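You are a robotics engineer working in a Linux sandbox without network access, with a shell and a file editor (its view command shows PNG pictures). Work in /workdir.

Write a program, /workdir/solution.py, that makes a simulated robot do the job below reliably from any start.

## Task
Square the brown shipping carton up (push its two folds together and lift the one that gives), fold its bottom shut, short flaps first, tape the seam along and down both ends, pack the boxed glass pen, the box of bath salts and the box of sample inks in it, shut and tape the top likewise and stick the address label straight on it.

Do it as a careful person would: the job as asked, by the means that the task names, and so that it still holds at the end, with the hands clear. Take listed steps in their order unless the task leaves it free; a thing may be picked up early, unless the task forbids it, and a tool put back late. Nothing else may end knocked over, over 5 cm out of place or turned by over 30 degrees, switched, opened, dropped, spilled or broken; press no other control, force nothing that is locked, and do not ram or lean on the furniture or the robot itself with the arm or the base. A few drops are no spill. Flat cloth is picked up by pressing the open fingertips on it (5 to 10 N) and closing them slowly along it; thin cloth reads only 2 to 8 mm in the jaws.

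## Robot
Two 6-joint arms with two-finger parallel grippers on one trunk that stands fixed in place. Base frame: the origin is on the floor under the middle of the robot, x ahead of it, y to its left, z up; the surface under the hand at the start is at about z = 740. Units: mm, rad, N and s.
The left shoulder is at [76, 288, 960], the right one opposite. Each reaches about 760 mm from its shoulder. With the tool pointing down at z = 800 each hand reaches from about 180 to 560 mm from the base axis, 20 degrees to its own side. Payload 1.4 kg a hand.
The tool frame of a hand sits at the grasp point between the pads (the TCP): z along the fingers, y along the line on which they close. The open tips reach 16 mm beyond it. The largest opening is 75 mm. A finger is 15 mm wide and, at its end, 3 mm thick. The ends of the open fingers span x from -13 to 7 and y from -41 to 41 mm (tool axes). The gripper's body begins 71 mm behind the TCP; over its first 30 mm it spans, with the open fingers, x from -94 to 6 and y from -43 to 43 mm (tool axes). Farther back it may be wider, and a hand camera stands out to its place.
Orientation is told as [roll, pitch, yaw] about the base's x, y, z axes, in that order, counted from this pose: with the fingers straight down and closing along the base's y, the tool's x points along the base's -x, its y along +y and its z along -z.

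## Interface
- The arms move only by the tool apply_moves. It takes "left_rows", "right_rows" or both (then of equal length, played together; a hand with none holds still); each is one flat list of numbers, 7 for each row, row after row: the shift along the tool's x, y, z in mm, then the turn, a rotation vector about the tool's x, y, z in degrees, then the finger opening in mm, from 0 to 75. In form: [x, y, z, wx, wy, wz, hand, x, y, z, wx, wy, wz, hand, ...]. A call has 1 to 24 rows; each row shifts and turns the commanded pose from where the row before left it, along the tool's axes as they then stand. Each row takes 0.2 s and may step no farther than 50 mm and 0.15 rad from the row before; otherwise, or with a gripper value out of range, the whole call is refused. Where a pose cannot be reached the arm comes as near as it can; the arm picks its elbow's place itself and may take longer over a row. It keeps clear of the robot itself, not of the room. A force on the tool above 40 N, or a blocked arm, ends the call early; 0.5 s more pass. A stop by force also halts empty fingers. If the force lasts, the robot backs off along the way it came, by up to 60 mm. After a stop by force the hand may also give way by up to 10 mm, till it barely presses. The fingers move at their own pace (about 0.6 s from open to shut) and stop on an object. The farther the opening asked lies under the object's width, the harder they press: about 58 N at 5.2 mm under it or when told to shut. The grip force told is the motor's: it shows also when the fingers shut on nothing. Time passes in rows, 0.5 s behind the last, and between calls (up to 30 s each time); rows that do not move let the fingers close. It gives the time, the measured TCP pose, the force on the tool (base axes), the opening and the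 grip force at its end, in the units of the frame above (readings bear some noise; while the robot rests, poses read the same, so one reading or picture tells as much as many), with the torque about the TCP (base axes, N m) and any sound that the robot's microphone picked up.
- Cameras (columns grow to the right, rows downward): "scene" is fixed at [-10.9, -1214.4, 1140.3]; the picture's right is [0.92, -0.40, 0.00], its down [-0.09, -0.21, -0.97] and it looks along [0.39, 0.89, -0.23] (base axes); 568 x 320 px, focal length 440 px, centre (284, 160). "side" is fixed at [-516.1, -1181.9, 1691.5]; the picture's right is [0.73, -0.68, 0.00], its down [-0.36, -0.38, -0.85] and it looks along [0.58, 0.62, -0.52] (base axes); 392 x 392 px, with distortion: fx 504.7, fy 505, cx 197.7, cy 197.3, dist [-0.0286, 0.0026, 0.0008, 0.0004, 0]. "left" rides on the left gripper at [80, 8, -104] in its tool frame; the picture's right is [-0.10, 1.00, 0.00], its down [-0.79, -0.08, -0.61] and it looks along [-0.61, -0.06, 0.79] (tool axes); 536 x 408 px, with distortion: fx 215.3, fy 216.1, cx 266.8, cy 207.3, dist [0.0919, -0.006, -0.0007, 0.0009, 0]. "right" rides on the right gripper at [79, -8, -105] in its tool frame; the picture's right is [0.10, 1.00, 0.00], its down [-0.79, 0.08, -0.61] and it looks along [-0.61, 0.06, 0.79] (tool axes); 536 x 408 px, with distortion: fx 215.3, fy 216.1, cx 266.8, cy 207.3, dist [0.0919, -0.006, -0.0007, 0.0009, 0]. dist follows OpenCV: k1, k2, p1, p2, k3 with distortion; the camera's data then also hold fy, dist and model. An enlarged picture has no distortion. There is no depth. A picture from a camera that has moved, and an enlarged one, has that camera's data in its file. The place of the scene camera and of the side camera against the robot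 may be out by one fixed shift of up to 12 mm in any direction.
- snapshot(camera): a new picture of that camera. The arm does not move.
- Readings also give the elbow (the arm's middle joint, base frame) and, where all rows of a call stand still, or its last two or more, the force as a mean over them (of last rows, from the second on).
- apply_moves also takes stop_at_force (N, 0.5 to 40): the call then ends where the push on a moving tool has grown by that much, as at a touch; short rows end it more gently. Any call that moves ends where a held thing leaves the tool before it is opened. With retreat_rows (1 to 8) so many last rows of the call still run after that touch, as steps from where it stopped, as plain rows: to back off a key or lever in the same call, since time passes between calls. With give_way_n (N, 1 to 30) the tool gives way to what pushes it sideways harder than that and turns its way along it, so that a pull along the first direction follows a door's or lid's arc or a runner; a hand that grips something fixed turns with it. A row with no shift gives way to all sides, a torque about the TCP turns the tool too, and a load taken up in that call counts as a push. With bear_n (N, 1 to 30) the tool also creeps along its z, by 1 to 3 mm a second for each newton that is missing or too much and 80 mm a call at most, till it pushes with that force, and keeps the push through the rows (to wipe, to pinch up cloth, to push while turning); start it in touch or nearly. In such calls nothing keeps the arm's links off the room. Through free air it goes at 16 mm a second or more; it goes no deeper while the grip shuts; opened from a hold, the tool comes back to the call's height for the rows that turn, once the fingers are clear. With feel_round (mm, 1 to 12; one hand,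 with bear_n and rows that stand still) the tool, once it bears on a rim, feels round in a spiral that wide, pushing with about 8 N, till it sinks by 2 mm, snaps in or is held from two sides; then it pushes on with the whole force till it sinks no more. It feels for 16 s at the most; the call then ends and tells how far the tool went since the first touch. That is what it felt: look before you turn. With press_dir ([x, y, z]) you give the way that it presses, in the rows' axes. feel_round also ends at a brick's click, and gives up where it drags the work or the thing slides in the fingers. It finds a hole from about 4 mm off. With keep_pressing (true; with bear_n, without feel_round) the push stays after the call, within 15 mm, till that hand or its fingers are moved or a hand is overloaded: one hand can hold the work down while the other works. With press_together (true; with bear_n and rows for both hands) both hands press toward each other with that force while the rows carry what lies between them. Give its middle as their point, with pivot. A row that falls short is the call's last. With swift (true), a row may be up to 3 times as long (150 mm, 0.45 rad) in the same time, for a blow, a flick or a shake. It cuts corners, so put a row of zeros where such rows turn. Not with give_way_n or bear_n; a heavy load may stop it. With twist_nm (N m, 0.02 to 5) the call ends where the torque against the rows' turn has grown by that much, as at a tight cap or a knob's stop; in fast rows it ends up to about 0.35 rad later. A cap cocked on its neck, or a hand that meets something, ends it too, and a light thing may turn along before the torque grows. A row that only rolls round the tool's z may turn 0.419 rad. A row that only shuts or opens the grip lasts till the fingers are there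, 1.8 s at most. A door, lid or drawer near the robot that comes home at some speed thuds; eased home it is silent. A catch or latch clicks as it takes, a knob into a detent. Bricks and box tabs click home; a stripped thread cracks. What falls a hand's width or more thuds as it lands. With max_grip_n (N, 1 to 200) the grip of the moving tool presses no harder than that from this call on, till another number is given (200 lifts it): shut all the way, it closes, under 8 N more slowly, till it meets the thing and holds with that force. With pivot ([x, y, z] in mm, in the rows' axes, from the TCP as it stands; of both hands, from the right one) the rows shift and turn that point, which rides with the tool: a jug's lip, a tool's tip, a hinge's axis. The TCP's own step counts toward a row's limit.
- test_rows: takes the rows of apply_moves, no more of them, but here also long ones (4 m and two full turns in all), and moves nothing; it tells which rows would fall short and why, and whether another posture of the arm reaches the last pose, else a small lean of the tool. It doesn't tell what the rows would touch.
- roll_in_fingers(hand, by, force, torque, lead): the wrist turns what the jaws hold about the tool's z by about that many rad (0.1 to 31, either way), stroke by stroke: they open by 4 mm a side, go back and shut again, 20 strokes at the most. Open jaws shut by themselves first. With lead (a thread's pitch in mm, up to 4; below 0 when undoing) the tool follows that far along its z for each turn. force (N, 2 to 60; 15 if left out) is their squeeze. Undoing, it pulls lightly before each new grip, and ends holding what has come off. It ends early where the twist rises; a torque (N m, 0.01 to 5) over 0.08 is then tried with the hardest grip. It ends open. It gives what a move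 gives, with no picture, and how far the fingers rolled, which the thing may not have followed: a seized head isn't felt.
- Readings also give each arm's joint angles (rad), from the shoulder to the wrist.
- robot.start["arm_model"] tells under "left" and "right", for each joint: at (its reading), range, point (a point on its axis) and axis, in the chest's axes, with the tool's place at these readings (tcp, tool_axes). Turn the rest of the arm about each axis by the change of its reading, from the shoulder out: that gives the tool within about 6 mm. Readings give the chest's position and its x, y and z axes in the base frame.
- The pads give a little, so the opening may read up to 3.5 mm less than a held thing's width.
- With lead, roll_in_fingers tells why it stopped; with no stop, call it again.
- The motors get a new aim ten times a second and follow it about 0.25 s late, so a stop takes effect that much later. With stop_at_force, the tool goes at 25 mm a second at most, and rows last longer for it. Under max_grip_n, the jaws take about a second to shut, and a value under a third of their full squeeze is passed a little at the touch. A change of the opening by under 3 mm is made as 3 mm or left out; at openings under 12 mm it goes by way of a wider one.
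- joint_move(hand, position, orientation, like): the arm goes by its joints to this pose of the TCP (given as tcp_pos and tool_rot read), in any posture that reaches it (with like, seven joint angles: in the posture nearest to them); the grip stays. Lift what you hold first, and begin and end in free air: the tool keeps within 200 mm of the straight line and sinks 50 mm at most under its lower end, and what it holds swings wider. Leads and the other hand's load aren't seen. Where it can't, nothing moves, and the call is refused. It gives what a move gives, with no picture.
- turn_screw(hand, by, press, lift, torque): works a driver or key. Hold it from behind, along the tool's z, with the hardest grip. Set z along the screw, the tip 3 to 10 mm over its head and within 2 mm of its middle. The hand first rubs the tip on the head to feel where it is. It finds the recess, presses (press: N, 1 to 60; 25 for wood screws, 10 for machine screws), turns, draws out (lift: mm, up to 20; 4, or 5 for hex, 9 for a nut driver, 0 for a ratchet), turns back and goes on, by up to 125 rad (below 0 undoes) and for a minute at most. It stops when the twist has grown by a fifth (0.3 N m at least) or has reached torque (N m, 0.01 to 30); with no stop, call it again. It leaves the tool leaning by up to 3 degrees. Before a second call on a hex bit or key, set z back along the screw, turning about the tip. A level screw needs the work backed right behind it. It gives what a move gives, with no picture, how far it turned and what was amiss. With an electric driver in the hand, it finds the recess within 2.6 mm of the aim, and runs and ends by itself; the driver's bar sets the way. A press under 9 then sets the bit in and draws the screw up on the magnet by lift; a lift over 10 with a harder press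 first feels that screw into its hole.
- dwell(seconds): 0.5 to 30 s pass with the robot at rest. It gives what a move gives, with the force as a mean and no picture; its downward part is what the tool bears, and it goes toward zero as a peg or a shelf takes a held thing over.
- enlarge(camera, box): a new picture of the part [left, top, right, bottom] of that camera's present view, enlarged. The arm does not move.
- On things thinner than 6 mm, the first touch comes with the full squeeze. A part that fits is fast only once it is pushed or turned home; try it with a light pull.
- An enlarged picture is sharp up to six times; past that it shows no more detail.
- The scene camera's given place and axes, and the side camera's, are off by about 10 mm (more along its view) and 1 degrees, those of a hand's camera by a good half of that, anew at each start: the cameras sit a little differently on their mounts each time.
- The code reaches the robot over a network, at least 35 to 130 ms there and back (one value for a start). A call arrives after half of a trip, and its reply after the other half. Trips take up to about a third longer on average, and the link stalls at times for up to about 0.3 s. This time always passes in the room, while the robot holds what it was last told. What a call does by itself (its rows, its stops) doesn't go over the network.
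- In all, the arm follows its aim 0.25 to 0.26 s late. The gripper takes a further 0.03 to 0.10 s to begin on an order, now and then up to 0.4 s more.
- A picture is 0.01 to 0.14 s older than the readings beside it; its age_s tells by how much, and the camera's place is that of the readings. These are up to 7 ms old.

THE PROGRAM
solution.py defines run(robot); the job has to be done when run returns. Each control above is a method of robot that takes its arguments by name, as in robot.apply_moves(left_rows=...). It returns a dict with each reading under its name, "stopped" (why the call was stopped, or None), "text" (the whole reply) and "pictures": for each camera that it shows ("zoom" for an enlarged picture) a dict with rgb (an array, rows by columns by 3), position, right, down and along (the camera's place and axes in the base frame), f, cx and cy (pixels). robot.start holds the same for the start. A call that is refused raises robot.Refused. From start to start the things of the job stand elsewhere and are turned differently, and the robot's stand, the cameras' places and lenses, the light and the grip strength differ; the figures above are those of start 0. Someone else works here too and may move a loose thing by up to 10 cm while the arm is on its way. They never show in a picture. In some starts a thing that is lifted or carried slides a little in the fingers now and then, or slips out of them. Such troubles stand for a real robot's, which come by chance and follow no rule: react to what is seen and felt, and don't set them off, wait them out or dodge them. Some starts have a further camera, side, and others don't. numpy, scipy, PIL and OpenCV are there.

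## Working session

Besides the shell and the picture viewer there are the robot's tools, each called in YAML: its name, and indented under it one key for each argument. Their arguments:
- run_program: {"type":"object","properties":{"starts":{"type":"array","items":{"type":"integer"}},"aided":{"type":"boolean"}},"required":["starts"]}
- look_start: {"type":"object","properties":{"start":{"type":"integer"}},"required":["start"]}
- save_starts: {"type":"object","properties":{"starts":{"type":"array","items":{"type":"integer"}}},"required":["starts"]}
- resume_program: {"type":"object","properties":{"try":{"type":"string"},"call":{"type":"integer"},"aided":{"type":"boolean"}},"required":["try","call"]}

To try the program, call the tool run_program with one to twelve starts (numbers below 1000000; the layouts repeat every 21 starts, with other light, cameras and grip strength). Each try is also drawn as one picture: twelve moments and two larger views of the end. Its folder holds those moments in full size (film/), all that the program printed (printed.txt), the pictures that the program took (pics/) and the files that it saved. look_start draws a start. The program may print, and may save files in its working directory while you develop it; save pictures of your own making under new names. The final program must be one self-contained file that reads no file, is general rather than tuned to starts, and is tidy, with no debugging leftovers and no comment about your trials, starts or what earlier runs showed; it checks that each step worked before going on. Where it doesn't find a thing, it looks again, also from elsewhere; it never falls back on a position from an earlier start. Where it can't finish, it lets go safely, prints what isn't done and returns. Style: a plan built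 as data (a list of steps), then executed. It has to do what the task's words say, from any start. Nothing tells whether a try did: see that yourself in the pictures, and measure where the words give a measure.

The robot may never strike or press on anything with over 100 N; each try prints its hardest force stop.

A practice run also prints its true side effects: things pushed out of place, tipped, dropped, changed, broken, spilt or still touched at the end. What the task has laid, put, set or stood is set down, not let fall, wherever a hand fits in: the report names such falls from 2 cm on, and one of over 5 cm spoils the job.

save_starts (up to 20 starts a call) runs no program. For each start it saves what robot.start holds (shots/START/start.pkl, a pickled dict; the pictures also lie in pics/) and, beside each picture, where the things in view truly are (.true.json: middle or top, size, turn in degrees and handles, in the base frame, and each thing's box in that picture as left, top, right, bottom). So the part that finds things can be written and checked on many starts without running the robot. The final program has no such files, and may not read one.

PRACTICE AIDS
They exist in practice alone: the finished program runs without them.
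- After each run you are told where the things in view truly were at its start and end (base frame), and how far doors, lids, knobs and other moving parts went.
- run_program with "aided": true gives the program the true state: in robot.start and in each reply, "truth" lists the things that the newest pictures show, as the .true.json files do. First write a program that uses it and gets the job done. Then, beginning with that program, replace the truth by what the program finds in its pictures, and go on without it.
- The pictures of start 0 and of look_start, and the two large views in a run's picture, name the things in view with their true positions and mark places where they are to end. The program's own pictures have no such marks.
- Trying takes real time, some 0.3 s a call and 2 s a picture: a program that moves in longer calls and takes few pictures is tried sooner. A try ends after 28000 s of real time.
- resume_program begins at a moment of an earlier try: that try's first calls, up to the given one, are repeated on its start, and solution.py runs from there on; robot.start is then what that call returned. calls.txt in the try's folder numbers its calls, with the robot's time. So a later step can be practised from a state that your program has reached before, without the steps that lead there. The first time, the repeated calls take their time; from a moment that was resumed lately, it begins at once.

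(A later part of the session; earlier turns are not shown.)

```bash
cd /workdir && cat src/carton.py src/handling.py
```

```text
# ----------------------------------------------------------------------------------------------------------------------
# The carton
# ----------------------------------------------------------------------------------------------------------------------

LENGTH, WIDTH, HEIGHT, FLAP, BOARD = 230.0, 150.0, 111.0, 76.0, 3.5
WALLS = ("front", "right", "back", "left")
SHORT_WALLS, LONG_WALLS = ("left", "right"), ("front", "back")
TOP, BOTTOM = 1, -1


class Carton:
    """The carton's frame lies in its middle, x toward its right wall and z toward its top.

    The corner angle is 0 when it is flat and 90 when it is square; a flap's angle is 0 in line with its wall
    and 90 when it is shut."""

    def __init__(self, frame, corner=90.0, flaps=None):
        self.frame, self.corner = frame, corner
        self.flaps = dict(flaps or {(wall, end): 0.0 for wall in WALLS for end in (TOP, BOTTOM)})

    def copy(self, frame=None, corner=None):
        return Carton(self.frame if frame is None else frame, self.corner if corner is None else corner, self.flaps)

    def wall(self, name):
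        """The frame in the middle of a wall's board, with y pointing out of the carton and z toward its top."""
        across = rot(Z, -self.corner)[:, 0]
        middle, turned = {"front": (-across * WIDTH / 2, 0), "right": (X * LENGTH / 2, -self.corner),
                          "back": (across * WIDTH / 2, 180), "left": (-X * LENGTH / 2, 180 - self.corner)}[name]
        return self.frame @ pose(middle, rot(Z, turned)) @ pose(Y * BOARD / 2)

    def flap(self, name, end, angle=None):
        """The frame in the middle of a flap's crease, with y on its outer side and z toward its free edge."""
        angle = self.flaps[name, end] if angle is None else angle
        height = HEIGHT / 2 - (BOARD if name in SHORT_WALLS else 0)
        return self.wall(name) @ pose(Z * end * height, np.diag([end, 1.0, end]) @ rot(X, angle))

    def short_wall(self, side):
        """The short wall on the robot's left (1) or right (-1)."""
        return max(SHORT_WALLS, key=lambda name: side * self.wall(name)[1, 3])

    def long_wall(self, side):
        """The long wall that is farther from the robot (1) or nearer (-1)."""
        return max(LONG_WALLS, key=lambda name: side * self.wall(name)[0, 3])

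    def panels(self):
        """A box for each wall and flap."""
        boxes = {}
        for name in WALLS:
            half = np.array([WIDTH, BOARD, HEIGHT - 2 * BOARD] if name in SHORT_WALLS else [LENGTH, BOARD, HEIGHT]) / 2
            boxes[name] = Box(self.wall(name), -half, half)
            for end in (TOP, BOTTOM):
                boxes[name, end] = Box(self.flap(name, end), [3 - half[0], -BOARD / 2, 0], [half[0] - 3, BOARD / 2, FLAP])
        return boxes

    def corners(self):
        signs = np.mgrid[-1:2:2, -1:2:2, -1:2:2].reshape(3, -1).T
        return np.vstack([apply(box.frame, signs * box.half) for box in self.panels().values()])

    def rested(self):
        """The same carton, lowered or raised on to the table."""
        return self.copy(shifted(self.frame, Z * (TABLE - self.corners()[:, 2].min())))


def lying_carton(site, corner):
    """The carton on its front wall, whose middle is at a site on the table, with its x along the site's."""
    across = WIDTH / 2 * rot(Y, -corner)[:, 0]
    return Carton(site @ pose(across + BOARD * Z, axes(Y, X)), corner)
# ----------------------------------------------------------------------------------------------------------------------
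# Handling the carton with the fingertips
# ----------------------------------------------------------------------------------------------------------------------


def downward_turns(count=90, rolls=16):
    """Orientations of a tool, spread evenly from straight down to a little above level."""
    k = np.arange(count) + 0.5
    heights, bearings = -1 + 1.15 * k / count, k * np.pi * (3 - np.sqrt(5))
    ways = np.column_stack([np.sqrt(1 - heights ** 2) * np.cos(bearings), np.sqrt(1 - heights ** 2) * np.sin(bearings), heights])
    return np.array([axes(way, Z) @ rot(Z, roll) for way in ways for roll in np.arange(rolls) * 360 / rolls])


ANY_TURN = downward_turns()
TABLE_TOP = Box(pose(), [0, -2000, 0], [2000, 2000, TABLE])


def touching(point, normal, turns):
    """For each orientation, the tool's pose with which the fingertips touch a surface at this point."""
    depth = (-(normal @ turns) @ TIP_CORNERS.T).max(axis=-1)
    return poses_of(point + depth[..., None] * normal - turns @ TIP, turns)


def fingertip_layers(points, normals, lean, flat_side=0.35, weight=1.0):
    """The poses with which closed fingertips may touch each of these points, leaning by so much at most, and their costs."""
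    leans, grippy = np.degrees(np.arccos(-normals @ ANY_TURN[:, :, 2].T)), -normals @ ANY_TURN[:, :, 0].T < flat_side
    return dict(layers=[touching(point, normal, ANY_TURN) for point, normal in zip(points, normals)],
                costs=np.where(grippy & (leans < lean), weight * (leans / 60) ** 2, np.inf))


def paired_turns(rolls, leans):
    """Orientations with which both open fingertips touch a face that looks along y, and which may follow which."""
    turns = np.array([rot(Y, roll) @ axes(-Y, X) @ rot(Y, lean) for roll in rolls for lean in leans])
    roll, lean = np.divmod(np.arange(len(turns)), len(leans))
    return turns, (roll[:, None] == roll) & (np.abs(lean[:, None] - lean) <= 2), np.tile(leans, len(rolls))


Carry = namedtuple("Carry", "ways grips pushes end")
Fold = namedtuple("Fold", "ways angles radius creases")
Touch = namedtuple("Touch", "tip tilt force", defaults=[0 * Z])
Hold = namedtuple("Hold", "corner left right")
Phase = namedtuple("Phase", "holds settle wait", defaults=[False, 0])


def at_folds(corner, share=1.0, left_off=(0, 0, 0), right_off=(0, 0, 0)):
    """The left fingertips on the table at the left fold, and the right ones pushing the right fold toward them."""
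    sine, cosine, beyond = np.sin(np.radians(corner)), np.cos(np.radians(corner)), max(corner - 90, 0)
    fold = np.array([LENGTH / 2 + WIDTH * cosine + BOARD * sine + 5 - beyond / 15, 0, WIDTH * sine - 3.2 + beyond / 10])
    force = share * np.interp(corner, [5, 8, 12, 20, 30, 45, 60, 90], [24, 22, 19, 14, 10, 7, 5, 4])
    push, down = force * unit(fold + LENGTH / 2 * X), (2 + 0.15 * force) * (not np.any(left_off))
    return Hold(corner, Touch(np.add([-117, 0, 1], left_off), np.interp(corner, [60, 100], [45, 57]), push * [1, 1, 0] - down * Z),
                Touch(fold + right_off, np.interp(corner, [0, 30, 80, 110], [0, -10, -10, 8]), -push))


def on_top(corner, along=0.0, down=0.0, above=0.0, left_off=(0, 0, 0)):
    """The right fingertips on the upper wall of the lying carton, and the left ones at its left fold or beside it."""
    top = rot(Y, -corner) @ X * WIDTH + [20, 0, 2 * BOARD + above]
    return Hold(corner, at_folds(max(corner, 100), 0.3, left_off).left, Touch(top, -12, np.array([-along, 0, -down])))


ASIDE = (-115, 0, 170)
RAISING = [Phase([at_folds(2, 0, (-18, 0, 40), (15, 0, 48)), at_folds(2, 0, (-7, 0, 0.5), (10, 0, 0))], settle=True),
           Phase([at_folds(2, 0)] + [at_folds(corner) for corner in (2, 5, 8, 13)]),
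           Phase([at_folds(corner) for corner in (19, 24, 30, 42, 54)]),
           Phase([at_folds(corner) for corner in (66, 78, 90, 100, 108, 116)], wait=12),
           Phase([at_folds(104, 0), at_folds(90, 0), at_folds(76, 0), at_folds(62, 0, right_off=(10, 0, 0)),
                  at_folds(62, 0, right_off=(15, 0, 50))])]


def overbending(corner, wait=15):
    """The phases that take the walls from their resting angle to their stop, from where they spring back square."""
    return [Phase([on_top(corner, above=25)], settle=True),
            Phase([on_top(corner), on_top(corner, 1, 3), on_top((corner + 90) / 2, 1.5, 3.5), on_top(90, 2, 4),
                   on_top(100, 1.5, 5), on_top(110, 1, 6)]),
            Phase([on_top(110, 1, 6, left_off=off) for off in ((-18, 0, 14), (-50, 0, 70), ASIDE)]),
            Phase([on_top(angle, 0, 6, left_off=ASIDE) for angle in (120, 128, 136)], wait=wait),
            Phase([on_top(angle, 0, down, left_off=ASIDE) for angle, down in ((125, 4), (114, 3), (102, 2), (90, 1))]
                  + [on_top(90, above=30, left_off=ASIDE)])]


class Handling:
    """What the two hands do with the carton."""

    def __init__(self, rig):
        self.rig, self.carton = rig, None

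    def place_carton(self, carton):
        self.carton = carton
        self.rig.obstacles["carton"] = list(carton.panels().values())

    def go_to(self, ways, grips=None):
        """Takes the hands through free air to where their ways begin."""
        rig = self.rig
        rig.fingers(grips or dict.fromkeys(ways, 0))
        for arm, way in ways.items():
            rig.travel(arm, way.qs[0])
        rig.settle(*ways, within=1.2)

    def plan_touches(self, tracks, stages, away=20, **limits):
        """Ways for the closed fingertips along rows of points and normals, from and to a little off the surface."""
        wishes, touched = {}, [[TABLE_TOP, *stage.panels().values()] for stage in stages[:1] + stages + stages[-1:]]
        for arm, track in tracks.items():
            points, normals = np.array([track[0], *track, track[-1]]).swapaxes(0, 1)
            points[[0, -1]] += away * normals[[0, -1]]
            wishes[arm] = dict(**fingertip_layers(points, normals, **limits), grip=0, ignore=("carton", "table"), room=4, touched=touched)
        return self.rig.plan_both(wishes)

    def slide(self, site, goal):
        """Drags the flat carton from one site to another under two fingertips."""
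        rig, sites = self.rig, [site] + line([site, goal], 40, 8)
        spots = {rig.left: [-40, 0, 9.0], rig.right: [190, 0, 12.5]}
        ways = self.plan_touches({arm: [(apply(s, spot), Z) for s in sites] for arm, spot in spots.items()},
                                 [lying_carton(s, 2) for s in sites], lean=30)
        if not ways:
            raise Trouble("the hands cannot slide the carton")
        self.go_to(ways)
        rig.straight({arm: way.poses[[1, 1]] for arm, way in ways.items()}, {arm: [0 * Z, -5 * Z] for arm in ways}, rows=3)
        drag = {arm: 1.7 * unit(apply(goal, spot) - apply(site, spot) + 1e-6) - 5 * Z for arm, spot in spots.items()}
        rig.straight({arm: way.poses[2:-1] for arm, way in ways.items()}, drag, step=10)
        rig.straight({arm: way.poses[-2:] for arm, way in ways.items()}, rows=3)
        self.place_carton(lying_carton(goal, 2))

    def plan_bending(self, site, phases):
        """Ways for both hands' closed fingertips through the holds of these phases, or None."""
        def hand(grip, pitch):
            turned = site[:3, :3] @ rot(X, pitch) @ axes(rot(Y, -grip.tilt) @ -Z, -Y)
            return pose(apply(site, grip.tip) - turned @ TIP, turned)
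        holds, pitches = [hold for phase in phases for hold in phase.holds], np.arange(-24, 49, 12)
        touched = [[TABLE_TOP, *lying_carton(site, hold.corner).panels().values()] for hold in holds]
        return self.rig.plan_both({
            arm: dict(layers=[[hand(getattr(hold, arm.name), pitch) for pitch in pitches] for hold in holds], costs=(pitches / 40) ** 2,
                      links=np.abs(pitches[:, None] - pitches) <= 12, grip=0, ignore=("carton", "table"), touched=touched, room=2)
            for arm in self.rig.arms})

    def bend(self, site, phases, ways):
        """Takes the fingertips through the phases, and checks that the carton has kept up with them."""
        rig, first = self.rig, 0
        self.go_to(ways)
        for phase in phases:
            part, first = slice(first, first + len(phase.holds)), first + len(phase.holds)
            thrusts = {arm: [site[:3, :3] @ getattr(hold, arm.name).force for hold in phase.holds] for arm in ways}
            rig.straight({arm: way.poses[part] for arm, way in ways.items()}, thrusts, rows=4)
            self.note(phase.holds[-1].corner)
            if phase.settle:
                rig.settle(rig.right, within=0.6)
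            if max(gap(arm.tool, arm.target)[0] for arm in ways) > 28:
                raise Trouble("the fingertips have slipped off the carton")
            if phase.wait:
                rig.call("dwell", seconds=phase.wait)

    def plan_tumble(self, carton, goal):
        """How the hands lift the carton between its short walls, turn it about its long axis and set it down, or None.

        The left hand's open fingertips turn it; it pivots on the closed fingertips of the right."""
        rig = self.rig
        frames = [carton.copy(frame).rested().frame for frame in line([carton.frame, goal], 70, 15)]
        frames = [carton.frame] * 2 + [shifted(frame, 20 * Z) for frame in [carton.frame] + frames] + frames[-1:] * 2
        stages = [carton.copy(frame) for frame in frames]
        faces = {arm: np.array([stage.wall(carton.short_wall(arm.side)) for stage in stages]) @ pose(Y * BOARD / 2) for arm in rig.arms}
        for face in faces.values():
            face[[0, -1]] = face[[0, -1]] @ pose(22 * Y)
        turns, links, leans = paired_turns(np.add.outer([90, 270], np.arange(-45, 46, 15)).ravel(), np.arange(-21, 29, 7))
        scene = dict(ignore=("carton",), touched=[list(stage.panels().values()) for stage in stages])
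        ways = rig.plan_both({
            rig.left: dict(layers=faces[rig.left][:, None] @ touching(0 * Y, Y, turns), costs=(leans / 25) ** 2, links=links, grip=75, **scene),
            rig.right: dict(**fingertip_layers(faces[rig.right][:, :3, 3], faces[rig.right][:, :3, 1], 38), grip=0, **scene)})
        return ways and Carry(ways, {rig.left: 75, rig.right: 0}, {arm: -face[:, :3, 1] for arm, face in faces.items()}, stages[-1])

    def plan_swivel(self, carton, goal):
        """How two fingertips at opposite corners of its short walls turn the standing carton on the table, or None."""
        goal = shifted(goal, Z * (carton.frame[2, 3] - goal[2, 3]))
        sense = np.sign(np.cross(carton.frame[:3, 0], goal[:3, 0])[2])
        stages = [carton.copy(frame) for frame in [carton.frame] + line([carton.frame, goal], 40, 12)]
        faces = {arm: [stage.wall(carton.short_wall(arm.side)) @ pose(Y * BOARD / 2) for stage in stages] for arm in self.rig.arms}
        tracks = {arm: [(face[:3, 3] + 55 * sense * np.cross(Z, face[:3, 1]) + 15 * Z, face[:3, 1]) for face in row] for arm, row in faces.items()}
        ways = self.plan_touches(tracks, stages, lean=70, flat_side=1, weight=2)
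        return ways and Carry(ways, dict.fromkeys(ways, 0), None, stages[-1])

    def swivel(self, plan):
        rig, ways = self.rig, plan.ways
        self.go_to(ways)
        rig.straight({arm: way.poses[1:-1] for arm, way in ways.items()}, step=6, degrees=3)
        rig.settle(*ways)
        self.note("swivelled")
        rig.straight({arm: way.poses[-1] for arm, way in ways.items()}, step=10)
        self.place_carton(plan.end)

    def carry(self, plan, force=7.0):
        rig, (ways, grips, pushes, end) = self.rig, plan
        self.go_to(ways, grips)
        rig.straight({arm: shifted(way.poses[1], 2 * pushes[arm][1]) for arm, way in ways.items()}, rows=5)
        rig.straight({arm: way.poses[1] for arm, way in ways.items()}, {arm: force * pushes[arm][1] for arm in ways}, rows=4)
        self.note("clamped")
        rig.straight({arm: way.poses[2:-1] for arm, way in ways.items()}, {arm: force * pushes[arm][2:-1] for arm in ways}, step=12, degrees=3)
        self.note("carried")
        rig.straight({arm: way.poses[-2:] for arm, way in ways.items()}, rows=4)
        self.place_carton(end)

    def plan_folding(self, strokes, angles, radius):
        """Ways for the closed fingertips to fold flaps through these angles, or None.

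        Strokes give for each hand a flap and the place along its crease."""
        stages = [self.carton.copy() for _ in angles]
        for stage, angle in zip(stages, angles):
            stage.flaps.update({flap: angle for flap, _ in strokes.values()})
        tracks = {arm: [(apply(stage.flap(*flap), [place, BOARD / 2, radius(angle)]), stage.flap(*flap)[:3, 1]) for stage, angle in zip(stages, angles)]
                  for arm, (flap, place) in strokes.items()}
        ways = self.plan_touches(tracks, stages, away=14, lean=80, flat_side=1, weight=4)
        return ways and Fold(ways, angles, radius, {arm: self.carton.flap(*flap, 0) for arm, (flap, _) in strokes.items()})

    def push_flaps(self, plan, angle, thrusts):
        """Takes the fingertips to where the flaps have this angle. The thrusts are given in the flaps' frames."""
        place = np.interp(angle, plan.angles, np.arange(len(plan.angles)))
        k = min(int(place), len(plan.angles) - 2)
        turns = {arm: crease[:3, :3] @ rot(X, angle) for arm, crease in plan.creases.items()}
        self.rig.straight({arm: blend(way.poses[k + 1], way.poses[k + 2], place - k) for arm, way in plan.ways.items()},
                          {arm: turns[arm] @ thrusts[arm] for arm in turns}, rows=2)
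        return turns

    def fold(self, plan, moment, hold=4):
        """Folds two flaps toward each other step by step, holds them for their creases to set, and lets them spring back."""
        self.go_to(plan.ways)
        first, last = plan.angles[[0, -1]]
        extras = {arm: np.zeros(3) for arm in plan.ways}
        self.push_flaps(plan, first, extras)
        for angle in [*np.linspace(first, last, int((last - first) / 7))[1:], *[last] * hold]:
            for _ in range(4):
                thrusts = {arm: extra - Y * moment(angle) / plan.radius(angle) for arm, extra in extras.items()}
                turns = self.push_flaps(plan, angle, thrusts)
                lags = {arm: arm.lag() for arm in extras}
                extras = {arm: np.clip(extras[arm] + 0.6 * lags[arm][1] @ turns[arm], -9, 9) for arm in extras}
                worst = max(np.linalg.norm(error) for error, _ in lags.values())
                self.note(f"{angle:.0f} {thrusts[self.rig.left]} {thrusts[self.rig.right]}")
                if worst < 5:
                    break
            if worst > 14:
                break
            if angle == last:
                self.rig.call("dwell", seconds=2)
        for back, share in zip(np.linspace(angle, max(0.6 * angle - 6, first), 5)[1:], (0.6, 0.3, 0.1, 0)):
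            self.push_flaps(plan, back, {arm: share * thrust for arm, thrust in thrusts.items()})
        self.rig.straight({arm: shifted(arm.target, 22 * unit(Z + (crease[:3, :3] @ rot(X, back))[:, 1])) for arm, crease in plan.creases.items()})
        return worst < 14
```

```bash
cd /workdir && cat src/things.py src/taping.py dev/harness.py
```

```text
# ----------------------------------------------------------------------------------------------------------------------
# Loose things, and how they are taken and set down
# ----------------------------------------------------------------------------------------------------------------------


class Thing:
    """A loose thing. Its frame lies in its middle, with x along it and z up as it lies on the table."""

    def __init__(self, name, parts, weight, width, squeeze):
        self.name, self.parts, self.weight, self.width, self.squeeze = name, np.array(parts, float), weight, width, squeeze
        self.size = self.parts[:, 1].max(axis=0) - self.parts[:, 0].min(axis=0)
        self.frame = self.grasp = None

    def boxes(self, frame):
        return [Box(frame, low, high) for low, high in self.parts]

    def balls(self):
        return np.vstack([box.balls(24) for box in self.boxes(np.eye(4))])

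    def lying(self, x, y, yaw):
        return flat(x, y, yaw, TABLE + self.size[2] / 2)


def boxed(name, size, weight):
    return Thing(name, [[np.multiply(size, -0.5), np.multiply(size, 0.5)]], weight, size[1], 15)


class Gun(Thing):
    """The tape gun as it lies on its side: x points to its nose, y to its roll."""

    def __init__(self):
        parts = [[[-153, -29, -16], [-15, -5, 16]], [[-12, -42, -29], [90, 58, 29]], [[90, -60, -29], [152, -18, 29]]]
        super().__init__("tape gun", parts, 5.6, 22, 200)

    def balls(self):
        roll = [[39 + 33 * np.cos(a), 8 + 33 * np.sin(a), z, 22] for a in np.arange(8) * np.pi / 4 for z in (-10, 10)]
        nose = [[x, y, z, 15] for x, y in ((140, -48), (115, -28), (130, -25)) for z in (-16, 16)]
        return np.array(roll + nose + [[x, -17, 0, 17] for x in range(-138, -10, 20)], float)


def gun_grasp(toward_nose, lean):
    """A grasp of the gun's handle from above, with the hand's camera toward its nose or away from it."""
    if toward_nose:
        return pose([-34, -17, -8], rot(Y, lean) @ axes(-Z, X))
    return pose([-42, -17, -7], rot(Y, -lean) @ DOWN)


class Carrying:
    """Takes things and sets them down."""

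    def __init__(self, rig):
        self.rig = rig

    def place(self, thing, frame):
        thing.frame = frame
        self.rig.obstacles[thing.name] = thing.boxes(frame)

    def opening(self, thing):
        return min(75.0, thing.width + 34)

    def rate(self, arm, thing, frames, grasps, lift=60.0):
        """For each frame of the thing and each grasp, how awkward it is to take it there or to set it down."""
        tools = (np.reshape(frames, (-1, 1, 4, 4)) @ np.reshape(grasps, (-1, 4, 4)))
        costs = np.zeros(tools.shape[:2])
        for height in (0, lift):
            qs, slack = arm.chain.inverse(pose(height * Z) @ tools)
            free = np.full(len(qs), -1.0)
            if (slack > 0).any():
                free[slack > 0] = self.rig.clearance(arm, qs[slack > 0], (thing.name, "table", "arm"), self.opening(thing))
            costs += np.where(free > 4, 60 * np.maximum(0.3 - slack, 0) ** 2 + 0.01 * np.maximum(25 - free, 0) ** 2, np.inf).reshape(costs.shape)
        return costs

    def hover(self, arm, thing, grasp, lift=60.0):
        self.rig.fingers({arm: self.opening(thing)})
        self.rig.travel(arm, shifted(thing.frame @ grasp, lift * Z))
        self.rig.settle(arm)

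    def take(self, arm, thing, grasp, lift=60.0):
        rig, at = self.rig, thing.frame @ grasp
        rig.straight({arm: shifted(at, 12 * Z)}, step=15)
        rig.settle(arm)
        rig.straight({arm: at}, rows=2)
        rig.settle(arm, within=1.5)
        rig.fingers({arm: 0}, max_grip_n=thing.squeeze)
        rig.fingers({arm: 0})
        if abs(arm.width + 1 - thing.width) > 5:
            rig.fingers({arm: self.opening(thing)})
            rig.straight({arm: shifted(at, lift * Z)})
            return False
        self.hold(arm, thing, inv(thing.frame) @ arm.tool)
        rig.straight({arm: shifted(at, lift * Z)}, step=12)
        return abs(arm.width + 1 - thing.width) < 5

    def hold(self, arm, thing, grasp):
        thing.grasp = grasp
        self.rig.obstacles.pop(thing.name, None)
        arm.carry(moved(inv(grasp), thing.balls()), thing.weight, inv(grasp)[:3, 3])

    def set_down(self, arm, thing, frame, lift=60.0):
        rig, at = self.rig, frame @ thing.grasp
        rig.travel(arm, shifted(at, lift * Z))
        rig.straight({arm: shifted(at, 8 * Z)}, step=15)
        rig.settle(arm)
        rig.straight({arm: at}, {arm: -(thing.weight + 1) * Z}, rows=4, at=arm.middle)
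        arm.carry()
        arm.thrust, arm.push = np.zeros(3), np.zeros(6)
        rig.fingers({arm: self.opening(thing)}, max_grip_n=200)
        rig.straight({arm: shifted(at, lift * Z)}, step=15)
        self.place(thing, frame)
# ----------------------------------------------------------------------------------------------------------------------
# Taping a seam
# ----------------------------------------------------------------------------------------------------------------------

ROLLER, ROLLER_RADIUS = np.array([142, -49.5, 0]), 12.0
WALL_REACH, TAIL = LENGTH / 2 + BOARD + ROLLER_RADIUS, 44.0
Strip = namedtuple("Strip", "seam hold brace slopes cost")


def seam_of(carton):
    """The frame in the middle of the carton's upper face, with x along the seam to the robot's right."""
    along_it = carton.frame[:3, 0] * -np.sign(carton.frame[1, 0])
    return pose(carton.frame[:3, 3] + Z * (HEIGHT + BOARD) / 2, axes(Z, along_it * [1, 1, 0]))


def gun_at(seam, along_it, above, slope):
    """The gun's frame with its roller's axle at a place by the seam and its handle raised by a slope in degrees."""
    turned = seam[:3, :3] @ axes(-Y, X) @ rot(Z, -slope)
    return pose(apply(seam, [along_it, 0, above]) - turned @ ROLLER, turned)


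STATIONS = [(WALL_REACH + 30, -TAIL), (WALL_REACH, -TAIL), (WALL_REACH, 0), (100, 12), (50, 12),
            (0, 12), (-50, 12), (-100, 12), (-WALL_REACH, 0), (-WALL_REACH, -TAIL)]


class Taping:
    """The right hand draws the gun up the right wall, along the seam and down the left wall; the left holds the carton."""

    def __init__(self, rig, hands):
        self.rig, self.hands = rig, hands

    def plan(self, shut, grasp):
        """How to tape this carton with the gun in this grasp, or None."""
        rig, seam = self.rig, seam_of(shut)
        scene = dict(ignore=("carton", "table"), touched=[list(shut.panels().values())] * 4)
        slopes = np.arange(0, 91, 10)
        layers = [[gun_at(seam, *station, slope) @ grasp for slope in slopes] for station in STATIONS]
        costs, best = np.zeros((len(STATIONS), len(slopes))), None
        costs[:3, :-1] = costs[3, :-3] = np.inf
        for finish in slopes[:5]:
            costs[7:] = np.where(slopes == finish, 0, np.inf)
            gun = rig.plan(rig.right, layers, costs, np.abs(slopes[:, None] - slopes) <= 30, ignore=("carton", "arm"), grip=22)
            if gun is None:
                continue
            for spot in ([-40, 0, 0], [-50, 30, 0], [-50, 62, 0]):
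                points = apply(seam, spot) + np.outer([25, 0, 0, 0], Z)
                brace = rig.plan(rig.left, **fingertip_layers(points, np.tile(Z, (4, 1)), 52, flat_side=1), **scene,
                                 links=np.eye(len(ANY_TURN), dtype=bool), others=gun.qs[[7, 7, 8, 9]], grip=0, thrust=-15 * Z)
                if brace and (best is None or gun.cost + brace.cost + spot[1] / 10 < best[0]):
                    best = gun.cost + brace.cost + spot[1] / 10, gun, brace
        if best is None:
            return None
        cost, gun, brace = best
        turns, links, leans = paired_turns([0, 180], np.arange(-56, 57, 8))
        faces = np.array([seam @ pose([-55, 0, above], axes(-Y, X)) for above in (60, 30, 0, 0)])
        hold = rig.plan(rig.left, faces[:, None] @ touching(0 * Y, Y, turns), ((np.abs(leans) - 40) / 25) ** 2, links, **scene,
                        others=gun.qs[[0, 0, 2, 4]], grip=75, thrust=-15 * Z)
        return hold and Strip(seam, hold, brace, slopes[gun.picks], cost + hold.cost)

    def roll(self, seam, grasp, keys, **options):
        """Takes the roller through places, each with the gun's slope and its push along the seam and upward.

        Gives where the roller has got to, by the seam."""
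        arm, at = self.rig.right, apply(inv(grasp), ROLLER)
        self.rig.straight({arm: [gun_at(seam, *key[:3]) @ grasp for key in keys]},
                          {arm: [seam[:3, :3] @ [key[3], 0, key[4]] for key in keys]}, at=at, **{"step": 8, **options})
        self.note(seam, grasp, keys[-1])
        return apply(inv(seam) @ arm.tool, at)

    def stick(self, roll, along_it, above, slope):
        """Presses the roller on a wall until tape is heard to come off the roll. Gives the push that it took."""
        for push in -np.sign(along_it) * np.array([5, 6.5, 8]):
            self.rig.heard = ""
            roll([(along_it, above, slope, push, 0), (along_it, above - 8 * np.sign(push), slope, push, 0)], rows=4)
            if "rip" in self.rig.heard:
                return push
        raise Trouble("the tape does not stick")

    def tape(self, strip, shut, grasp):
        rig, (seam, hold, brace, slopes, _) = self.rig, strip
        left, right, lengthwise = rig.left, rig.right, seam[:3, 0]
        roll = partial(self.roll, seam, grasp)
        self.hands.go_to({left: hold}, {left: 75})
        rig.straight({left: [hold.poses[1], blend(hold.poses[1], hold.poses[2], 0.5), hold.poses[2]]}, {left: np.outer([-2, -8, -14], Z)}, rows=4)
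        self.hands.place_carton(shut)
        rig.fingers({left: 44})

        rig.travel(right, gun_at(seam, *STATIONS[0], 90) @ grasp)
        roll([(WALL_REACH + 8, -TAIL - 8, 90, 0, 0)])
        rig.settle(right, at=apply(inv(grasp), ROLLER))
        rig.straight({left: hold.poses[2]}, {left: -15 * Z + 2.5 * lengthwise}, rows=2)
        roll([(WALL_REACH, -TAIL - 8, 90, 0, 0)], rows=3)
        push = self.stick(roll, WALL_REACH, -TAIL - 8, 90)
        roll([(WALL_REACH, -10, 90, push, 0)], step=5)
        for above in (-4, 0, 4, 8, 12):
            if roll([(WALL_REACH, above, 90, push, 0)], rows=2)[0] < WALL_REACH - 11:
                break
        on_top = [(*station, slope, 0, -6) for station, slope in zip(STATIONS[3:8], slopes[3:8])]
        roll(on_top[:2], rows=4)
        rig.straight({left: hold.poses[[2, 0]]}, rows=3)
        self.park(left)
        roll(on_top[2:])

        slope = slopes[-1]
        self.hands.go_to({left: brace})
        rig.straight({left: brace.poses[[1, 1]]}, {left: [0 * Z, -15 * Z - 2 * lengthwise]}, rows=4)
        self.check("braced")
        for along_it in (-110, -116, -121, -126, -131, -136):
            if roll([(along_it, 12, slope, 0, -4.5)], rows=2)[2] < 2:
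                break
        push = self.stick(roll, -WALL_REACH, -8, slope)
        roll([(-WALL_REACH, -TAIL - 6, slope, push, 0)], step=5)
        roll([(-WALL_REACH - 4, -TAIL - 6, slope, 0, 0)], rows=3)
        rig.straight({left: brace.poses[[1, 0]]}, rows=3)
        self.park(left)
        rig.heard = ""
        for off, slope in ((4, 40), (5, 50), (8, 58), (11, 66), (14, 72), (50, 72), (100, 72)):
            roll([(-WALL_REACH - off, -TAIL - 6, slope, 0, 0)], degrees=4)
            if "snap" in rig.heard:
                break
        roll([(-WALL_REACH - off - 25, 40, slope, 0, 0)], step=20)
# ---- development harness (never part of the final program) ----
import pickle, os, sys, time, traceback, io
np.set_printoptions(suppress=True, linewidth=220, precision=1)
class _P(pickle.Pickler):
    def persistent_id(self, o):
        if isinstance(o, type) and globals().get(o.__name__) is o and o.__module__ == __name__: return ('cls', o.__name__)
        if isinstance(o, Tap): return ('tap', '')
    def reducer_override(self, o):
        c = type(o)
        if globals().get(c.__name__) is c and c.__module__ == __name__ and not isinstance(o, BaseException):
            d = dict(o.__dict__)
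            if c is Picture:
                d = {k: v for k, v in d.items() if k not in ('colour','tint','warmth')}; d['rgb'] = d['rgb'].astype(np.uint8)
            return object.__new__, (c,), d
        return NotImplemented
class _U(pickle.Unpickler):
    def persistent_load(self, p): return globals()[p[1]] if p[0] == 'cls' else globals().get('TAP')
def _fix(self, d):
    self.__dict__.update(d); self.rgb = self.rgb.astype(np.float32)
Picture.__setstate__ = _fix
def dump(o, f):
    with open(f, 'wb') as h: _P(h).dump(o)
def load(f):
    with open(f, 'rb') as h: return _U(h).load()
SHORT = lambda n: n.replace('brown shipping carton', 'c').replace(' flap', '').replace('box of ', '').replace('boxed glass ', '').replace(' ', '_')
class Tap:
    def __init__(s, robot):
        s.robot = robot; s.start = robot.start; s.Refused = robot.Refused; s.n = 0; s.truth = {}; s.log = []; s.see(robot.start); s.verbose = True; s.heard_ = []; s.heard = []
    def see(s, r):
        for t in r.get('truth') or []: s.truth[SHORT(t['name'])] = dict(t, n=s.n)
    def __getattr__(s, name):
        def f(**kw):
            r = getattr(s.robot, name)(**kw); s.n += 1; s.see(r)
            extra = [l for l in r['text'].split('\n') if l and not l.startswith(('time', 'left_', 'right_', 'chest', 'left joints', 'right joints', 'taken', 'stops so far', 'stopped in')) and 'of its own' not in l]
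            s.heard = getattr(s,'heard_',[]); s.heard_ = s.heard = s.heard + [e for e in extra if 'heard' in e]
            if (extra and not globals().get('DRY')) or r['stopped']: print('  >>', s.n, r['stopped'] or '', [e[:200] for e in extra])
            s.log.append(dict(n=s.n, name=name, r={k: v for k, v in r.items() if k not in ('pictures', 'text')}))
            return r
        return f
def hinges():
    t = TAP.truth; g = lambda k: ('%4.0f' % t[k]['now'] + ('' if t[k]['n'] == TAP.n else '?')) if k in t else '   -'
    c = t.get('c', {})
    return 'walls' + g('c_right_wall') + g('c_back_wall') + g('c_left_wall') + ' bot(l,r,f,b)' + ''.join(g(f'c_{k}_bottom') for k in ('left', 'right', 'front', 'back')) + ' top' + ''.join(g(f'c_{k}_top') for k in ('left', 'right', 'front', 'back')) + f" c{c.get('centre')} yaw {c.get('yaw')} tilt {c.get('tilt')}" + ('' if c.get('n') == TAP.n else '?')
def show(*arms, tag=''):
    for a in arms:
        print(TAP.n, tag, a.name[0], 'tip', apply(a.tool, TIP), 'err', apply(a.tool, TIP) - apply(a.target, TIP), 'dq', np.degrees(a.q - a.goal), 'F', a.force, 'w', a.width)
def scene(name, cam='scene', at=None, span=500):
    p = Picture(TAP.start['pictures'][cam]) if cam in TAP.start.get('pictures', {}) else TAP.cams[cam]
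    if at is None: d = TAP.snapshot(camera=cam)['pictures'][cam]
    else:
        c = apply(inv(p.read), at); u, v = p.project(c)[0]; hh = min(p.focal[0] * span / 2 / c[2], p.height / 2); hw = min(hh * p.width / p.height, p.width / 2)
        u = np.clip(u, hw, p.width - hw); v = np.clip(v, hh, p.height - hh)
        d = TAP.enlarge(camera=cam, box=[int(u - hw), int(v - hh), int(u + hw), int(v + hh)])['pictures']['zoom']
    cv2.imwrite(f'v{TAP.n:04d}_{name}.png', d['rgb'][..., ::-1])
def checkpoint(job, name):
    dump(dict(job=job, n=TAP.n, truth=TAP.truth, cams=TAP.cams), f'ck_{TAP.n:04d}_{name}.pkl'); print('CHECKPOINT', TAP.n, name)
def begin(robot, resume=None):
    global TAP
    TAP = Tap(robot)
    if resume:
        import glob
        d = load(sorted(glob.glob('/workdir/runs/' + resume))[-1]); TAP.n = d['n']; TAP.truth = d['truth']; TAP.cams = d['cams']; TAP.see(robot.start)
        for a in d['job'].rig.arms:
            if not hasattr(a,'weight'): a.carry(a.held)
            if not hasattr(a,'thrust'): a.thrust=np.zeros(3)
            a.calibrate(a.errors)
        d['job'].rig.heard=''
        return d['job']
    TAP.cams = {c: Picture(p) for c, p in robot.start['pictures'].items()}
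def draw(im, pic, segs, col, scale=1):
    for a, b in segs:
        P = np.linspace(a, b, 10); P = P[P[:, 2] > 10]
        if len(P) > 1: cv2.polylines(im, [(((pic.project(P) + .5) * scale - .5) * 16).round().astype(np.int32)], False, col, 1, cv2.LINE_AA, 4)
def sheet(tiles, cols, out='/tmp/m.png'):
    h = max(t.shape[0] for t in tiles); w = max(t.shape[1] for t in tiles)
    M = np.zeros((h * ((len(tiles) + cols - 1) // cols), w * cols, 3), np.uint8)
    for k, t in enumerate(tiles): M[k // cols * h:k // cols * h + t.shape[0], k % cols * w:k % cols * w + t.shape[1]] = t
    cv2.imwrite(out, M[..., ::-1])
def truth_carton(t=None, G=np.eye(4)):
    t = t or TAP.truth; parts = {k: v for k, v in t.items() if k.startswith('c_') and 'now' in v}
    newest = max(v.get('n', 0) for v in parts.values()); fresh = {k: v for k, v in parts.items() if v.get('n', 0) == newest}
    ws = [(v.get('n', 0), v['now'] if 'back' not in k else 180 - v['now']) for k, v in parts.items() if k.endswith('wall')]
    c = Carton(np.eye(4), max(ws)[1] if ws else 2.0)
    for (w, e) in c.flaps:
        k = f"c_{w}_{'top' if e > 0 else 'bottom'}"
        if k in parts: c.flaps[w, e] = parts[k]['now']
    P = c.panels(); A, B = [], []
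    for k, v in fresh.items():
        _, w, kind = k.split('_')
        if kind == 'wall': A.append(P[w].frame[:3, 3]); B.append(v['centre'])
        else:
            e = 1 if kind == 'top' else -1
            A += [P[w, e].frame[:3, 3], c.flap(w, e)[:3, 3]]; B += [v['centre'], v['pivot']]
    A, B = np.array(A), np.array(B, float); r = Rotation.align_vectors(B - B.mean(0), A - A.mean(0))[0].as_matrix()
    c.frame = pose(B.mean(0) - r @ A.mean(0), r); c.misfit = np.abs(apply(c.frame, A) - B).max(); c.frame = G @ c.frame
    return c
def describe(c):
    f = c.frame
    return f"at {f[:3,3]} x {f[:3,0].round(2).tolist()} z {f[:3,2].round(2).tolist()} corner {c.corner:.1f} bot(f,r,b,l) {np.array([c.flaps[w,-1] for w in WALLS])} top {np.array([c.flaps[w,1] for w in WALLS])}"
WHY=[False]; _plan=Rig.plan
def _plan_why(self,arm,layers,costs=0.0,links=None,touched=None,others=None,room=5.0,**scene):
    w=_plan(self,arm,layers,costs,links,touched,others,room,**scene)
    if w is None and WHY[0]:
        layers=np.asarray(layers); cs=np.broadcast_to(costs,layers.shape[:2]); out=[]
        for k,l in enumerate(layers):
            qs,sl=arm.chain.inverse(l); ok=(sl>0)&np.isfinite(cs[k])
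            if not ok.any(): out.append(f'{k}:reach({np.degrees(sl[np.isfinite(cs[k])].max()):.0f})'); continue
            kw=dict(other=None if others is None else others[k],touched=touched[k] if touched else (),**scene); f=self.clearance(arm,qs[ok],**kw)
            if f.max()<room:
                q=qs[ok][f.argmax()]; names=[n for n in list(self.obstacles)+['table','arm'] if self.clearance(arm,q,**{**kw,'ignore':(*kw.get('ignore',()),n)})[0]>f.max()+1e-6]
                if self.clearance(arm,q,**{**kw,'touched':()})[0]>f.max()+1e-6: names.append('touched')
                out.append(f'{k}:{f.max():.0f}{names or "body"}')
        print('  no plan',arm.name,len(layers),'layers:',' '.join(out) or 'no chain')
    return w
Rig.plan=_plan_why
```

```bash
cd /workdir && cat exp/common.py exp/h.py exp/tape.py exp/e28.py exp/e29.py; ls exp; ls runs | tail -5
```

```text
class Job: pass
def truth_obstacles(rig, board_x):
    t=TAP.truth
    for k in ('pen','bath_salts','sample_inks','red_tape_gun','label_feeder'):
        if k in t:
            s=np.array(t[k]['size']); rig.obstacles[k]=[Box(pose(t[k]['centre'],rot(Z,t[k]['yaw'])),-s/2,s/2)]
    rig.obstacles['board']=[Box(pose([board_x,-200,TABLE],rot(Y,20)),[0,-300,0],[200,300,320])]
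def park(rig,arm):
    rig.travel(arm,np.array([-0.5,-0.2,1.9,1.2,1.57,0]))
def calibrate(job,views=7):
    rig=job.rig; cal=job.cal=Calibration(rig)
    for a in rig.arms[::-1]:
        p=Picture(rig.robot.start['pictures'][a.name]); print('mount',a.find_mount(p)); cal.add(rig.placed(a,p))
    for a in rig.arms[::-1]:
        park(rig,rig.other(a))
        for k in range(views):
            rig.travel(a,cal.next_view(a)); ok=cal.add(rig.look(a)); print(a.name,ok,round(cal.misfit,2),cal.places)
        print(a.errors)
def tframe(job,k):
    t=TAP.truth[k]; return job.G@pose(t['centre'],rot(Z,t['yaw']))
def t_obstacles(job):
    for k in ('pen','bath_salts','sample_inks','red_tape_gun','label_feeder'):
        if k in TAP.truth:
            s=np.array(TAP.truth[k]['size']); job.rig.obstacles[k]=[Box(tframe(job,k),-s/2,s/2)]
    if 'address_label' in TAP.truth:
        F=tframe(job,'address_label'); job.rig.obstacles['label_feeder']=[Box(F,[-60,-35,-75],[60,85,2]),Box(F,[-40,-60,-6],[40,57,4])]
class H(Handling):
    def see(s,tag=''):
        s.place_carton(truth_carton(G=s.job.G)); print(TAP.n,tag,describe(s.carton)); return s.carton
    def note(s,tag):
        if globals().get('DRY'): return
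        c=truth_carton(G=s.job.G); f=c.frame
        print(TAP.n,tag,*[f"{a.name[0]}{apply(a.tool,TIP)-apply(a.target,TIP)}" for a in s.rig.arms],'|',f[:2,3].round().astype(int),round(wrap(heading(f[:3,0])+90,180)),'c',round(c.corner,1),*[np.array([c.flaps[w,e] for w in WALLS]).round().astype(int) for e in (-1,1)])
    def sync(s,tag=''):
        if not globals().get('DRY'): s.see(tag)
def hand(job):
    h=H(job.rig); h.job=job
    for k in list(job.rig.obstacles):
        if k=='c' or k in Carton(np.eye(4)).panels(): del job.rig.obstacles[k]
    return h
def tell(ways):
    for a,w in ways.items(): print(a.name,'cost',round(w.cost,1),'z',[p[:3,2].round(1).tolist() for p in w.poses[[1,len(w.poses)//2,-1]]],'q',np.degrees(w.qs[[1,-1]]).astype(int).tolist())
def lying(x,y,yaw): return pose([x,y,0],rot(Z,yaw)@axes(X,-Y))
def bottom_up(x,y,yaw): return pose([x,y,0],rot(Z,yaw)@axes(-Z,-Y))
def upright(x,y,yaw): return pose([x,y,0],rot(Z,yaw)@axes(Z,-Y))
def move(h,*keys,force=7,driver=None):
    rs=[r for r in (h.plan_carry(h.carton,keys,d) for d in ([driver] if driver else h.rig.arms)) if r]
    if not rs: raise Trouble('no carry')
    r=min(rs,key=lambda r:sum(w.cost for w in r.ways.values())); print(list(r.grips.values()))
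    tell(r.ways); h.carry(r,force=force); h.sync('free')
def site_of(c):
    f=c.wall('front'); return flat(f[0,3],f[1,3],heading(f[:3,0]))
def rested_frames(c,keys,lift=0):
    fr=[c.copy(f).rested().frame for f in line([c.frame,*keys],60,15)]
    return [shifted(f,Z*lift) for f in fr[:-1]]+fr[-1:]
def wrench(a):
    """force at the tip that explains the joints' bend beyond the feed-forward"""
    m=a.angles; aim=a.motors.inverse(a.sent)[0][0]; tau=(aim-m-FRICTION*a.way)*STIFFNESS
    tool,jac=(x[0] for x in a.chain.jacobians(a.q)); r=tool[:3,:3]@TIP
    A=(jac[:3].T+np.cross(jac[3:].T,r))*1e-3; w=1/(FRICTION*STIFFNESS+.02)
    return np.linalg.lstsq(A*w[:,None],tau*w,rcond=None)[0],(tau*1000).round()
def peek(rig,arm,eye,at,span=None,room=8,name=None):
    opts=[(r,ab) for r in range(-150,181,30) for ab in (10,20,30,36)]
    offs=np.vstack([[0,0,0],np.random.default_rng(0).normal(0,45,(20,3))])
    w=rig.choose(arm,[[aimed(arm,eye+o,at,r,ab)] for r,ab in opts for o in offs],np.array([ab/10+abs(r)/90+np.linalg.norm(o)/20 for r,ab in opts for o in offs]),room=room)
    if w is None: print('no view',eye); return None
    rig.travel(arm,w.qs[0]); return snap(rig,arm,at,span,name)
def snap(rig,arm,at,span,name):
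    p=rig.look(arm,at,span) if span else rig.look(arm)
    if name: cv2.imwrite(f'v{TAP.n:04d}_{name}.png',p.rgb[...,::-1].astype(np.uint8))
    return p
class T(Taping):
    def park(s,a): park(s.rig,a)
    def check(s,n): checkpoint(s.hands.job,n)
    def note(s,top,grasp,key):
        if globals().get('DRY'): return
        rig=s.rig; g=inv(top)@rig.right.tool@inv(grasp); c=truth_carton(G=s.hands.job.G); f=inv(top)@c.frame
        print(TAP.n,np.array(key,float).tolist(),'roller',apply(g,ROLLER),'a',round(np.degrees(np.arctan2(-g[2,0],g[0,0])),1),'| c',f[:3,3]+[0,0,57.25],round(wrap(heading(f[:3,0]),180),1),'L',apply(inv(top),apply(rig.left.tool,TIP)))
def back_off(h,p,M):
    last=p.angles[-1]; A=np.linspace(last,0.6*last-4,5)[1:]
    h.push_flaps(p,A,M*np.array([.7,.4,.1,0]),rows=2)
    h.rig.straight({a:shifted(a.target,22*Z) for a in p.ways}); h.sync('free')
def tgun(job): return tframe(job,'red_tape_gun')
def regrasp(job,lean):
    rig=job.rig; L,R=rig.arms; dry=globals().get('DRY'); rig.obstacles.pop('red_tape_gun',None)
    k=Carrying(rig); gun=job.gun=Gun(); k.place(gun,tgun(job)); job.gun_home=gun.frame
    A=[gun_grasp(False,l) for l in (0,10,20,30,40)]; B=gun_grasp(True,lean)
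    spots=[gun.lying(x,y,yaw) for x in range(420,601,40) for y in range(-700,-399,40) for yaw in range(-180,180,15)]
    ca=k.rate(R,gun,gun.frame,A)[0]; cs=k.rate(R,gun,spots,A); cb=k.rate(R,gun,spots,[B])
    tot=(ca+cs).min(1)+cb[:,0]+np.array([sum(np.divide(gap(s,gun.frame),(100,90))) for s in spots])
    free=np.array([min(b.distance(apply(s,gun.balls()[:,:3])).min() for n,bs in rig.obstacles.items() if n!=gun.name for b in bs) if np.isfinite(t) else 0 for s,t in zip(spots,tot)])
    tot[free<70]=np.inf; i=np.argmin(tot); a=A[np.argmin(ca+cs[i])]; print('spot',spots[i][:2,3],heading(spots[i][:,0]),tot[i])
    k.hover(R,gun,a)
    if not dry:
        rig.call('dwell',seconds=6); rig.look(R); k.place(gun,tgun(job)); k.hover(R,gun,a)
    print(k.take(R,gun,a),R.width)
    if dry: k.hold(R,gun,a)
    k.set_down(R,gun,spots[i]); k.hover(R,gun,B)
    if not dry:
        rig.look(R); k.place(gun,tgun(job)); k.hover(R,gun,B)
    print(k.take(R,gun,B),R.width)
    if dry: k.hold(R,gun,B)
def run(robot):
    WHY[0]=True
    job=begin(robot,'031*/ck_0197*'); rig=job.rig; L,R=rig.arms; h=hand(job); t_obstacles(job); dry=globals().get('DRY')
    c=h.see(); p=h.plan_swivel(c,bottom_up(425,-170,38)); tell(p.ways); h.swivel(p); h.sync('swivelled'); c=h.carton
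    for w in SHORT_WALLS: h.carton.flaps[w,BOTTOM]=90
    p=h.plan_folding({a:((c.long_wall(a.side),BOTTOM),-20*a.side) for a in rig.arms},np.array([0,15,30,45,60,75,90]),lambda a:np.interp(a,[0,90],[60,54])); tell(p.ways)
    h.sync()
    assert h.fold(p,lambda a:np.interp(a,[0,14,25,55,70,90],[0,350,430,430,340,260])); h.sync('free'); assert dry or min(h.carton.flaps[w,BOTTOM] for w in LONG_WALLS)>40
    if dry: h.carton.flaps.update({(w,BOTTOM):52 for w in LONG_WALLS}); h.place_carton(h.carton)
    park(rig,L); regrasp(job,-12); checkpoint(job,'gun')
    shut=h.carton.copy(); shut.flaps.update({(w,BOTTOM):90 for w in WALLS}); t=T(rig,h); WHY[0]=False
    s=t.plan(shut,job.gun.grasp); print(s.cost,s.slopes); tell({L:s.hold}); tell({L:s.brace}); print(apply(inv(s.seam)@s.brace.poses[1],TIP))
    t.tape(s,shut,job.gun.grasp); top=s.seam
    rig.travel(R,job.gun.frame@pose(100*Z)@job.gun.grasp); h.sync('taped'); checkpoint(job,'taped')
    peek(rig,L,apply(top,[-260,20,80]),apply(top,[-118,0,-20]),220,name='end'); scene('tape',at=apply(top,[0,0,0]),span=250)
def run(robot):
    job=begin(robot,'047*/ck_0338*'); rig=job.rig; L,R=rig.arms; h=hand(job); c=h.see(); t=T(rig,h); seam=seam_of(c)@pose([0,-3.6,0]); roll=partial(t.roll,seam,job.gun.grasp); slope=40
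    for u in (-116,-121,-126,-131,-136):
        if roll([(u,12,slope,0,-4.5)],rows=2)[2]<2: break
    push=t.stick(roll,-WALL_REACH,-8,slope)
    roll([(-WALL_REACH,-48,slope,push,0)],step=5); rig.heard=''
    for a in (46,52,58,64,70):
        roll([(-118.5-max(12,-10*np.cos(np.radians(a))+25.5*np.sin(np.radians(a))),-48,a,3,0)],degrees=3)
        if 'snap' in rig.heard: break
    scene('cut',at=apply(seam,[-120,0,-20]),span=200)
    for w in (-54,-60,-66):
        if 'snap' in rig.heard: break
        roll([(-138,w,a,2,0)],rows=3)
    roll([(-170,-30,a,0,0)]); roll([(-240,0,a,0,0)])
base0.py
base1.py
common.py
e1.py
e10.py
e11.py
e12.py
e13.py
e14.py
e15.py
e16.py
e17.py
e18.py
e19.py
e2.py
e20.py
e21.py
e22.py
e23.py
e24.py
e25.py
e26.py
e27.py
e28.py
e29.py
e3.py
e4.py
e5.py
e6.py
e7.py
e8.py
e9.py
h.py
man.py
sq.py
tape.py
044_start4
045_start4
046_start4
047_start4
048_start4
```

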